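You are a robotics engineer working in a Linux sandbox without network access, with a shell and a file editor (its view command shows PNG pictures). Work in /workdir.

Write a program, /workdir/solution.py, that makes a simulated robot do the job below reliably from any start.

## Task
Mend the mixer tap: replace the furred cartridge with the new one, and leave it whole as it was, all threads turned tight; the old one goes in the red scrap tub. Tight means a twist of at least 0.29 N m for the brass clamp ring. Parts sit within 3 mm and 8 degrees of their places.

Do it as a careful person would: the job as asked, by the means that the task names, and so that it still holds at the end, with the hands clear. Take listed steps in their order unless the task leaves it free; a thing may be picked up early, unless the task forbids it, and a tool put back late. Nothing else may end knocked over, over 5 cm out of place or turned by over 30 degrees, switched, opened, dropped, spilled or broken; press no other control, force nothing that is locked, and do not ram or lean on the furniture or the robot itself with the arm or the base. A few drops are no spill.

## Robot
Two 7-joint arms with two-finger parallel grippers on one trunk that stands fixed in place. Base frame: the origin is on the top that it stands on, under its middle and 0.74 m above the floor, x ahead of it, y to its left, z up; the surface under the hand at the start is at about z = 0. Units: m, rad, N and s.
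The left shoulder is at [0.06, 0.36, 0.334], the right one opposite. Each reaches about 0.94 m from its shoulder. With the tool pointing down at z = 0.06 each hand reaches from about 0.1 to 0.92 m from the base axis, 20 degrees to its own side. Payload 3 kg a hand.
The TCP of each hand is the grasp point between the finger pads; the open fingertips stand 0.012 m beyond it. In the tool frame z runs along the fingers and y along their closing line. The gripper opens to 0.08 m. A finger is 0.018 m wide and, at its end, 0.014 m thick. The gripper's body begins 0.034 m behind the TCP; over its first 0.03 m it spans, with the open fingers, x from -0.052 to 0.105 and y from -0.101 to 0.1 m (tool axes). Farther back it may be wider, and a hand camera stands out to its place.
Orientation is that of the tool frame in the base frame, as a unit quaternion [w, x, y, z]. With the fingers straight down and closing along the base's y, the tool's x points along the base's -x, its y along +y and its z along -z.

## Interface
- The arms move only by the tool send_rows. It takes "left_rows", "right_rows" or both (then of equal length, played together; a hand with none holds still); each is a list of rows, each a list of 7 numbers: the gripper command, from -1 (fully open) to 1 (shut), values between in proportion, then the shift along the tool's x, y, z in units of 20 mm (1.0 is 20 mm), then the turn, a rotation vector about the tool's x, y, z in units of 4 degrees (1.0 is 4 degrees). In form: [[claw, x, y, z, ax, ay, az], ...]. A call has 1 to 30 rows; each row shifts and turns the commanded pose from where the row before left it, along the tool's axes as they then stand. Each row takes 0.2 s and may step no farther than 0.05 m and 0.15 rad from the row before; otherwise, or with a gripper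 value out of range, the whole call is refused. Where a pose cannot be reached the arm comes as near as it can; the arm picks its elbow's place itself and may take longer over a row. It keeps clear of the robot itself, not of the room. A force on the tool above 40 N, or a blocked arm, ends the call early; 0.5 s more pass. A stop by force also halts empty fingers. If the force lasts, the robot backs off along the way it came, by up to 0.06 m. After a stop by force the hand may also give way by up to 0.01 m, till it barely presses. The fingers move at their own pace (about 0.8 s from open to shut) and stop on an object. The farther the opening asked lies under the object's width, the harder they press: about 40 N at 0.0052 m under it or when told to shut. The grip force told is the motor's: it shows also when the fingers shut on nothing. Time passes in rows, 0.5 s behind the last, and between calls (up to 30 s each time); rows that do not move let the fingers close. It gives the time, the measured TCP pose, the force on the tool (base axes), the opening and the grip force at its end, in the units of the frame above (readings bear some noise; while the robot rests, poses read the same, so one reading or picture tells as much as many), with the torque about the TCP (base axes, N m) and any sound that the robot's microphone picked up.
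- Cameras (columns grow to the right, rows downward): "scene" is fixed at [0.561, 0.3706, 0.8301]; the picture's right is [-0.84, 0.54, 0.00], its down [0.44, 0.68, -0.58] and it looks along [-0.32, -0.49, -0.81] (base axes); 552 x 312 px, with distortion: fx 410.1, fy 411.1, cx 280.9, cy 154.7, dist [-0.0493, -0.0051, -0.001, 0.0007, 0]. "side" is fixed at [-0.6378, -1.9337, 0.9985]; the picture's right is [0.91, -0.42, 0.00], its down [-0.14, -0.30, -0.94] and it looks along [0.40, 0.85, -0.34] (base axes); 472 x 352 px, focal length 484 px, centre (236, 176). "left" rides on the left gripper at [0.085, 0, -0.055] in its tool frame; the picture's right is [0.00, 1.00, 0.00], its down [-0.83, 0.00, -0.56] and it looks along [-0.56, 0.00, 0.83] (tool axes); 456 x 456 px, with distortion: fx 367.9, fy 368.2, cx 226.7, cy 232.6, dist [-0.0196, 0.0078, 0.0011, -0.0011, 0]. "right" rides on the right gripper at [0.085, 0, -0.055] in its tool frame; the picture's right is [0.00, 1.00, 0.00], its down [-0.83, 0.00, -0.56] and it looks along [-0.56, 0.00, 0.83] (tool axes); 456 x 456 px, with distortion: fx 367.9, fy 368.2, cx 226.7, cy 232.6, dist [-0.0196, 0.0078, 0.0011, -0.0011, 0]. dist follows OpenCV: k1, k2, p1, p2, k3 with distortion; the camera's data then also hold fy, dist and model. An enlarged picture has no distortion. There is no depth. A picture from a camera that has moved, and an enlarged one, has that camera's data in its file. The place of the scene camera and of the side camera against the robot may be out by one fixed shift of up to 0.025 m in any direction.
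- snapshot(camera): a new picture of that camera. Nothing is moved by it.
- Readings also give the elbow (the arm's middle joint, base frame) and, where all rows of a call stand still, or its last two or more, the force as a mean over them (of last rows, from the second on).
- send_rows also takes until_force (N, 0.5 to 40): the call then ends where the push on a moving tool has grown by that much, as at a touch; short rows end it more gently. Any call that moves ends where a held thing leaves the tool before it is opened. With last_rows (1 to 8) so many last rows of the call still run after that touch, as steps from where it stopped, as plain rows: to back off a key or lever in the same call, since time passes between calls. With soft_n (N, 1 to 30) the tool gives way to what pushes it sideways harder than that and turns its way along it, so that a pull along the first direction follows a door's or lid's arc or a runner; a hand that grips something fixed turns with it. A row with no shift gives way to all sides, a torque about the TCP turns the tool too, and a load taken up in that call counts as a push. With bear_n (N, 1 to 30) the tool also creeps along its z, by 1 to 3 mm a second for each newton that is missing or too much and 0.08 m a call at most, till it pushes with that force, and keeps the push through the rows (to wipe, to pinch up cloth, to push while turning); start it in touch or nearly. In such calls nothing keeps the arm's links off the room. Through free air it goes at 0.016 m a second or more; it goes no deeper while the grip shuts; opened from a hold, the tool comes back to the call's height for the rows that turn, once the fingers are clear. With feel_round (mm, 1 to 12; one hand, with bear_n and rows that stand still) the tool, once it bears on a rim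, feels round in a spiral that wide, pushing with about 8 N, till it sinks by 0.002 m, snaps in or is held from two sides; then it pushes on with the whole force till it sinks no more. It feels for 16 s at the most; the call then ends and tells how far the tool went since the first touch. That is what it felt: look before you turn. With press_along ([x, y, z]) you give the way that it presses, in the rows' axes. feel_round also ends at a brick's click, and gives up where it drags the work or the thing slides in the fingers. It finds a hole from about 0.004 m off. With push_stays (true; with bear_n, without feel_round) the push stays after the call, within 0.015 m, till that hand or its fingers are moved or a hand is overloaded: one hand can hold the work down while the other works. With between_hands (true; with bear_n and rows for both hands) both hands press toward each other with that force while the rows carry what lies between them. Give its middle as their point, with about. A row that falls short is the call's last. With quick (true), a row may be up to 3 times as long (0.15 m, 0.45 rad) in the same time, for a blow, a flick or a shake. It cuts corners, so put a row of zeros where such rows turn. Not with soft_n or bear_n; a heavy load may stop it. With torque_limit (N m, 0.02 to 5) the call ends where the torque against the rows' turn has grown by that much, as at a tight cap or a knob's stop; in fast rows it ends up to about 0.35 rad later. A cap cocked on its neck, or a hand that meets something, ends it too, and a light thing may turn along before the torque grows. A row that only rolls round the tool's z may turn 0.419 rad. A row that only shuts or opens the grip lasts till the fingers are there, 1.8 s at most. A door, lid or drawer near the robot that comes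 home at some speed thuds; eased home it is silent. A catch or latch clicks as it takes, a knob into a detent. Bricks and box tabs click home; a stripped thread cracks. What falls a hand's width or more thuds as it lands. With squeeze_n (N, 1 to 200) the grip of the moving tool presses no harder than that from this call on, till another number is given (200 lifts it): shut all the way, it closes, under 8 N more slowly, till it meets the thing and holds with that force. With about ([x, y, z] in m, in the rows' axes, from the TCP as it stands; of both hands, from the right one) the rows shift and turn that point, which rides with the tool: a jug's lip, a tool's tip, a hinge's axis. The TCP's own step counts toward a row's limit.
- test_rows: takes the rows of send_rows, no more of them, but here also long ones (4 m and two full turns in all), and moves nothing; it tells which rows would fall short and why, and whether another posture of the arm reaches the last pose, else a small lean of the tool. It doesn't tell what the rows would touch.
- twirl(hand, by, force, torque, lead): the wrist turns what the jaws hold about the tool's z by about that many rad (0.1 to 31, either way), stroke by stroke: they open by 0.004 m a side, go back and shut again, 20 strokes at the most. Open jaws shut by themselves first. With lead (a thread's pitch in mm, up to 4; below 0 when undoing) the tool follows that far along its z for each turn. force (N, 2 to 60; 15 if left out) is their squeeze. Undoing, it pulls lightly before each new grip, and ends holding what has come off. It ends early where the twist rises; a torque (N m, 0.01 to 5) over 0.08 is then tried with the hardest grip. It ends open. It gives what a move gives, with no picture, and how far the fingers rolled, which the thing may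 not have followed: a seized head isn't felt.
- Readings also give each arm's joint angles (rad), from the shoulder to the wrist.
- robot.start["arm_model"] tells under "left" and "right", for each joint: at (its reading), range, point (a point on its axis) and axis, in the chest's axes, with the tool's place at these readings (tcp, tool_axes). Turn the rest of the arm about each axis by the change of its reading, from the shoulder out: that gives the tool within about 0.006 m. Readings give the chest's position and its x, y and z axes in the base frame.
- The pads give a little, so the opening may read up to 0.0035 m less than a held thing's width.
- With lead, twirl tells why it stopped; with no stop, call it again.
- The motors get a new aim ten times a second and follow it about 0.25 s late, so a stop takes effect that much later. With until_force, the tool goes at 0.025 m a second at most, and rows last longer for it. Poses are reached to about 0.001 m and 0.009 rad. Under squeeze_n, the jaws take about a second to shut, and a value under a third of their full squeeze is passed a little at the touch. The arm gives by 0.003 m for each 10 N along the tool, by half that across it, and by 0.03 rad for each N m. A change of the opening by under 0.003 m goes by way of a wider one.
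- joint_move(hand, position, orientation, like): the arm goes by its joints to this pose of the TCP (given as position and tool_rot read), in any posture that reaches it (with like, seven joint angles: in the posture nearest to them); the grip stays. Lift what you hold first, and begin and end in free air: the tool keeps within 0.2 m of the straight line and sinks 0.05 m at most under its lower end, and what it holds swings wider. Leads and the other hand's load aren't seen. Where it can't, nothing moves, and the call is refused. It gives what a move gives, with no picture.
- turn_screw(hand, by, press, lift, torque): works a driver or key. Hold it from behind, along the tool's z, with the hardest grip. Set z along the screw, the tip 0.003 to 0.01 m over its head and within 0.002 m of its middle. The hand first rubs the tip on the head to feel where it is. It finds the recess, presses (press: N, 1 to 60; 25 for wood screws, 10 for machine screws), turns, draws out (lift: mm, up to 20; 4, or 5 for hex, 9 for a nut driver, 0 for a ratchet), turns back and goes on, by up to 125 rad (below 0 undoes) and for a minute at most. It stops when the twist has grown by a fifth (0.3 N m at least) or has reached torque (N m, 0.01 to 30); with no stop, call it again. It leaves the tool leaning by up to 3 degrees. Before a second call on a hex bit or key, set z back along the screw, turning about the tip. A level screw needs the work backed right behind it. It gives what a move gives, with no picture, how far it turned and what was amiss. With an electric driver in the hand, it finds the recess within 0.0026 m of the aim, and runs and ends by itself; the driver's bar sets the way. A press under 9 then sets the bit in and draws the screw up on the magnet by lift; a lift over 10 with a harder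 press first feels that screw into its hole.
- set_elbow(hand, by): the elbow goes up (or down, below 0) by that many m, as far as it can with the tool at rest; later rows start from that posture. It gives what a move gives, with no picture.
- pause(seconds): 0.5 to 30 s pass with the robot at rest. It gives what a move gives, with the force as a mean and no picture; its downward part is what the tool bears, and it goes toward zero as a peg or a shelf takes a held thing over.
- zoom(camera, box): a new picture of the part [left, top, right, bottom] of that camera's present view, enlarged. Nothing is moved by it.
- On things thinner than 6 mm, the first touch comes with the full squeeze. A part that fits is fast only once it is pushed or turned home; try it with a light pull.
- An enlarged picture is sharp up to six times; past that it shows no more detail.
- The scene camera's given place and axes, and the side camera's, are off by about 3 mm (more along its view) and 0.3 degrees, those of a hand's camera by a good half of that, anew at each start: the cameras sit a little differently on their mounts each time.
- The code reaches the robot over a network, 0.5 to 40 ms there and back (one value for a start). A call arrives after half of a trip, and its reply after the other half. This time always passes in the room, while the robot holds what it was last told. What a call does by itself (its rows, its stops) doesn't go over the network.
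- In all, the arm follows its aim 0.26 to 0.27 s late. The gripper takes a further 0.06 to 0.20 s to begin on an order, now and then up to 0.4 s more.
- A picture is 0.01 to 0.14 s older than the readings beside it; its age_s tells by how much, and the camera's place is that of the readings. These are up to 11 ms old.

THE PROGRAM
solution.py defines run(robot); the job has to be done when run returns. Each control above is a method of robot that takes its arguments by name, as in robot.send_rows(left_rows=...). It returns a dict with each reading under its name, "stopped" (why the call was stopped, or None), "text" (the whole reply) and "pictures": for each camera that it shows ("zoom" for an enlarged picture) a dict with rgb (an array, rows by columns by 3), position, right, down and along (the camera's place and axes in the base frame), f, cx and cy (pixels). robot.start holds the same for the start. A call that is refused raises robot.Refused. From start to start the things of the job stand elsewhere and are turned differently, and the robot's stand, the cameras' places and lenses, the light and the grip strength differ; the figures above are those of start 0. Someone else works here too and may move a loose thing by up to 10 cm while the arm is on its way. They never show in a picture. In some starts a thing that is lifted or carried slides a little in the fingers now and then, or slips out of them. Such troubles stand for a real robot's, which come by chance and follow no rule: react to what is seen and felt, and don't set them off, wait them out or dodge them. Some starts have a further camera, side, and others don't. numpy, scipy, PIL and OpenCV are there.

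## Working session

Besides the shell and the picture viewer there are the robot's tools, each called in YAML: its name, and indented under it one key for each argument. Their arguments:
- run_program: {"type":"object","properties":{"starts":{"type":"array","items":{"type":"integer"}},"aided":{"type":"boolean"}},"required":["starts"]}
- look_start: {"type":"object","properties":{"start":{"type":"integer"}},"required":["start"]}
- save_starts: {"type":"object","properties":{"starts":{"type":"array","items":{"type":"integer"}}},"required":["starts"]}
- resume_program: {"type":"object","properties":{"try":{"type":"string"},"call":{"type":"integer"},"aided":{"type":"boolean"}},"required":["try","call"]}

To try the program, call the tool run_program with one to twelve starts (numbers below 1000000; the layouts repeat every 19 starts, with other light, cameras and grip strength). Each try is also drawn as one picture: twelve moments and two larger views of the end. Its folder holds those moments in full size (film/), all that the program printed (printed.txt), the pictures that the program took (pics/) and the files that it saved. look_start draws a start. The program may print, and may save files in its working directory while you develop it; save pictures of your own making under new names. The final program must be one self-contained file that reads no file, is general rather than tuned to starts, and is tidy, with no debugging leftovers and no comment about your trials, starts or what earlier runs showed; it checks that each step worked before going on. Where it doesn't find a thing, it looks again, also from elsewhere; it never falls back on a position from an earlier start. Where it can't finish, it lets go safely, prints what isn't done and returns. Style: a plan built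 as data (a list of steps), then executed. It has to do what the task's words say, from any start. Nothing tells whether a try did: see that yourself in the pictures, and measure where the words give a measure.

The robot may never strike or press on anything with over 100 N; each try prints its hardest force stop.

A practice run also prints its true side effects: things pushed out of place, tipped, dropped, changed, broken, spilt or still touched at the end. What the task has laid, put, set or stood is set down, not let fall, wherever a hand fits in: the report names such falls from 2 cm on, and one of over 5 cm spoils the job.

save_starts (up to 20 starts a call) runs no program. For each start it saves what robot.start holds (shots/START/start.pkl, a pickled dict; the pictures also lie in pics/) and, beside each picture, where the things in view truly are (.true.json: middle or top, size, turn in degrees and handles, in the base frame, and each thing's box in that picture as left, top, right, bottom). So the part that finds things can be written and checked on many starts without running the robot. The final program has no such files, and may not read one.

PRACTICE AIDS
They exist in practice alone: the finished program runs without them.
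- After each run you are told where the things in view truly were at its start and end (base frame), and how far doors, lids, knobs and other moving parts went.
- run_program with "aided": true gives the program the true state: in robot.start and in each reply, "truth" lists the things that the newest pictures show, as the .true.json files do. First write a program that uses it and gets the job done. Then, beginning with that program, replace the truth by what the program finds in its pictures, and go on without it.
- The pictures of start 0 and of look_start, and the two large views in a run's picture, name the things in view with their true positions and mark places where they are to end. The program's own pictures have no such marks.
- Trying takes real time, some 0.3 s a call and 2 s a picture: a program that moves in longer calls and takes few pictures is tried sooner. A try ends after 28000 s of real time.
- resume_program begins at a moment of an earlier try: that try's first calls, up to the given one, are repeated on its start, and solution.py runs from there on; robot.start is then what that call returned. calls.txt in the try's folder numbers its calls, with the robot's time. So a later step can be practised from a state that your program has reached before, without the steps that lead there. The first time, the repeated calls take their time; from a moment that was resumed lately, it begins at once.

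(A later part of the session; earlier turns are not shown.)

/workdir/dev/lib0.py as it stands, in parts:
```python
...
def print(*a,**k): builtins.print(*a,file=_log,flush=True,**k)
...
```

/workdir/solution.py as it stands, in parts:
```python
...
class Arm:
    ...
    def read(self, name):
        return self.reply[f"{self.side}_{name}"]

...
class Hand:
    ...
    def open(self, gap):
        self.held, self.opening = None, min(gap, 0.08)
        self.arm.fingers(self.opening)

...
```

View /tmp/m.png

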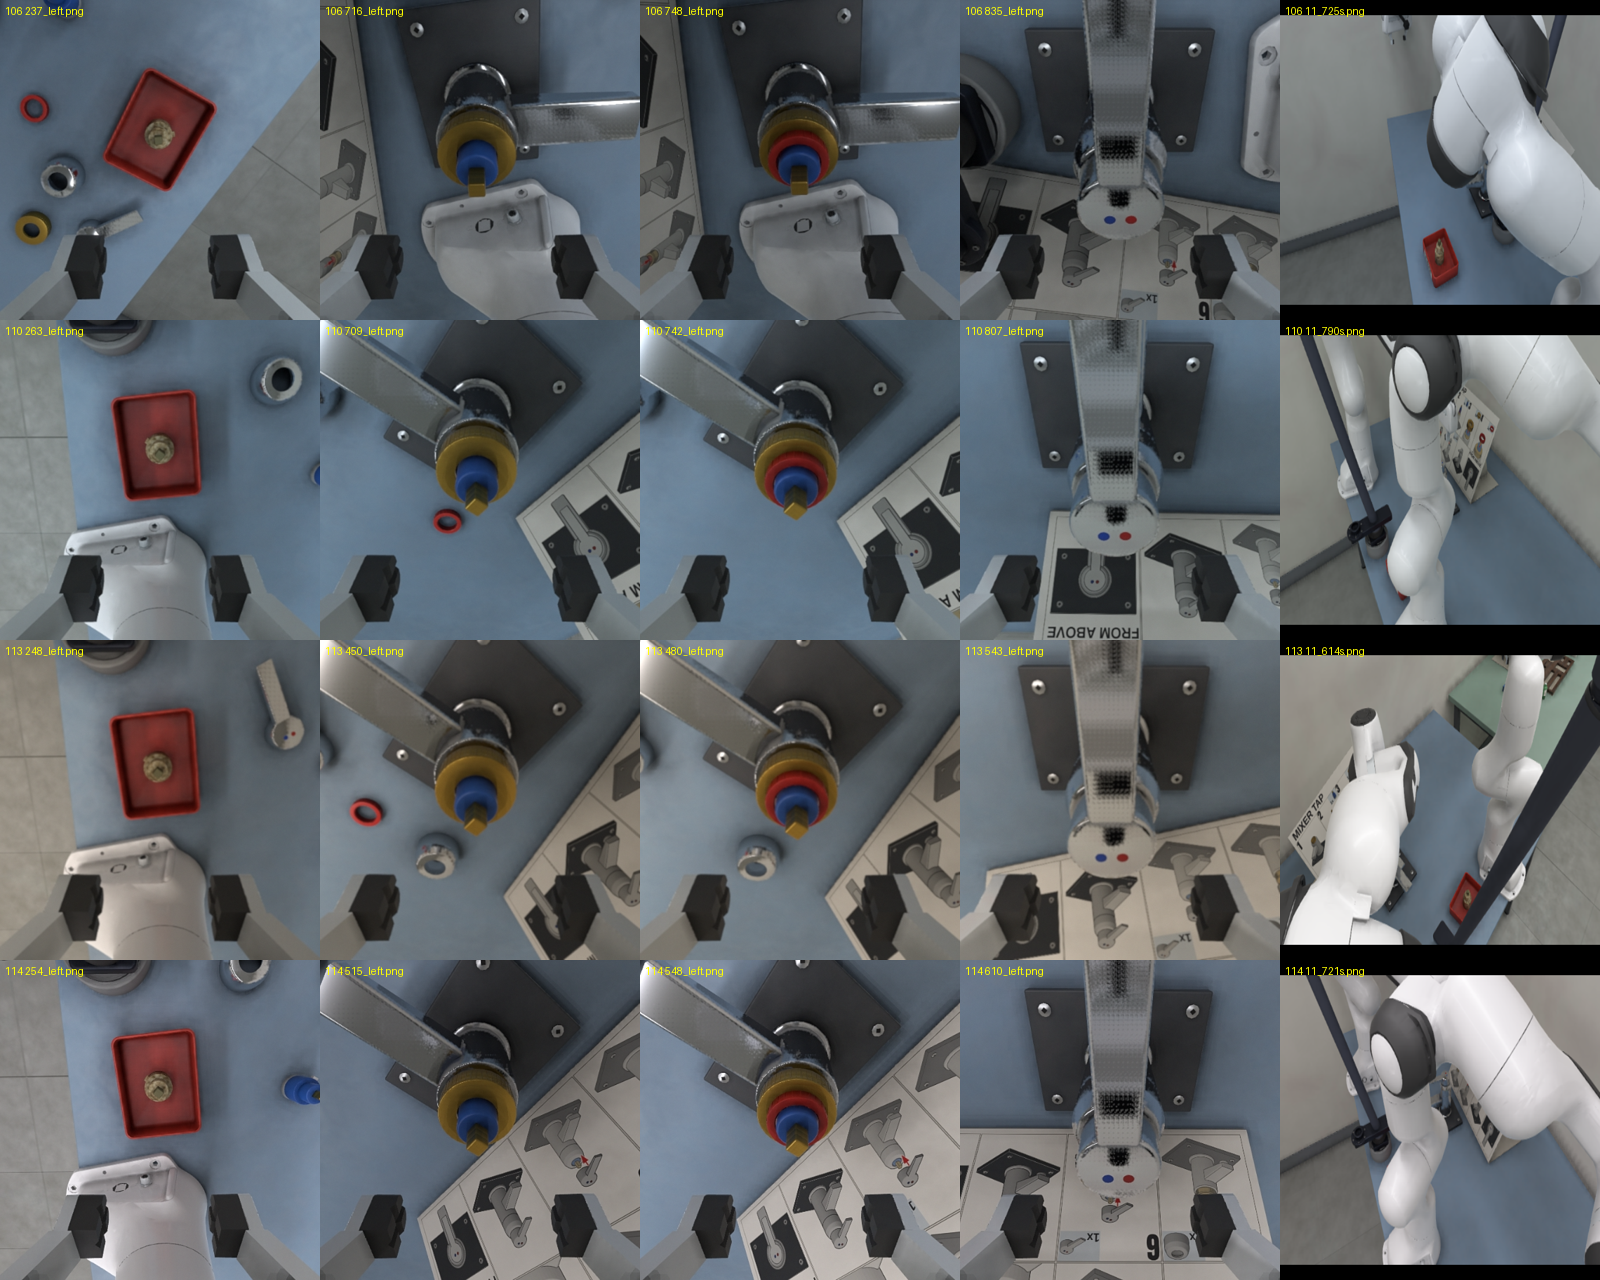

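View /workdir/runs/050_start114/film.png

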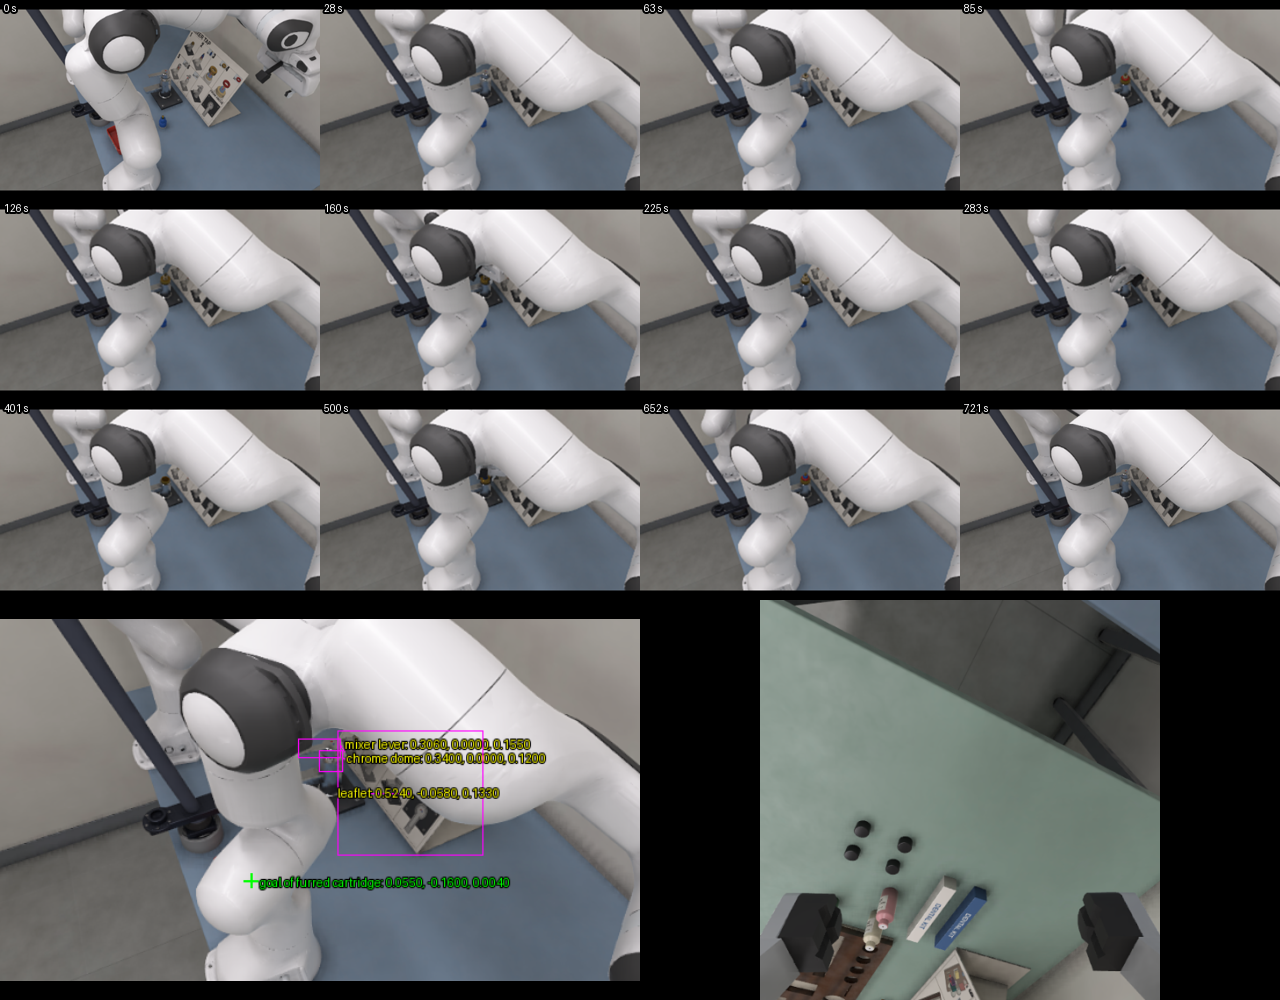

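```bash
cd /workdir && ls -la solution.py && wc -l solution.py && md5sum solution.py && ls -d src_050* 2>/dev/null && find . -name 'solution*.py' -newer /workdir/start0 -exec md5sum {} + 2>/dev/null | sort | grep "$(md5sum solution.py | cut -c1-32)"; python3 -c "import ast;ast.parse(open('/workdir/solution.py').read());print('parses')"; grep -nE "open\(|imwrite|pickle|np\.load|truth" solution.py | head
```

```text
-rw-r--r-- 1 agent agent 106214 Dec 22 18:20 solution.py
2166 solution.py
58f701b344849a5cd5918c65abaedc9c  solution.py
src_050
58f701b344849a5cd5918c65abaedc9c  ./runs/050_start105/solution.py
58f701b344849a5cd5918c65abaedc9c  ./runs/050_start106/solution.py
58f701b344849a5cd5918c65abaedc9c  ./runs/050_start107/solution.py
58f701b344849a5cd5918c65abaedc9c  ./runs/050_start108/solution.py
58f701b344849a5cd5918c65abaedc9c  ./runs/050_start109/solution.py
58f701b344849a5cd5918c65abaedc9c  ./runs/050_start110/solution.py
58f701b344849a5cd5918c65abaedc9c  ./runs/050_start111/solution.py
58f701b344849a5cd5918c65abaedc9c  ./runs/050_start112/solution.py
58f701b344849a5cd5918c65abaedc9c  ./runs/050_start113/solution.py
58f701b344849a5cd5918c65abaedc9c  ./runs/050_start114/solution.py
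58f701b344849a5cd5918c65abaedc9c  ./runs/050_start115/solution.py
58f701b344849a5cd5918c65abaedc9c  ./runs/050_start116/solution.py
58f701b344849a5cd5918c65abaedc9c  ./solution.py
parses
1308:    def open(self, gap):
1609:        self.hand.open(hold.width + hold.spare - 0.004)
1641:                self.hand.open(hold.width + hold.spare)
1724:        def is_open(shift):
1740:        self.hand.open(0.0)
1811:            self.hand.open(hold.width + 0.009)
1833:        self.hand.open(self.hand.opening + 0.018)
1908:        self.hand.open(part.width + 0.012)
2036:        self.hand.open(part.bore)
2041:        self.hand.open(0.07)
```

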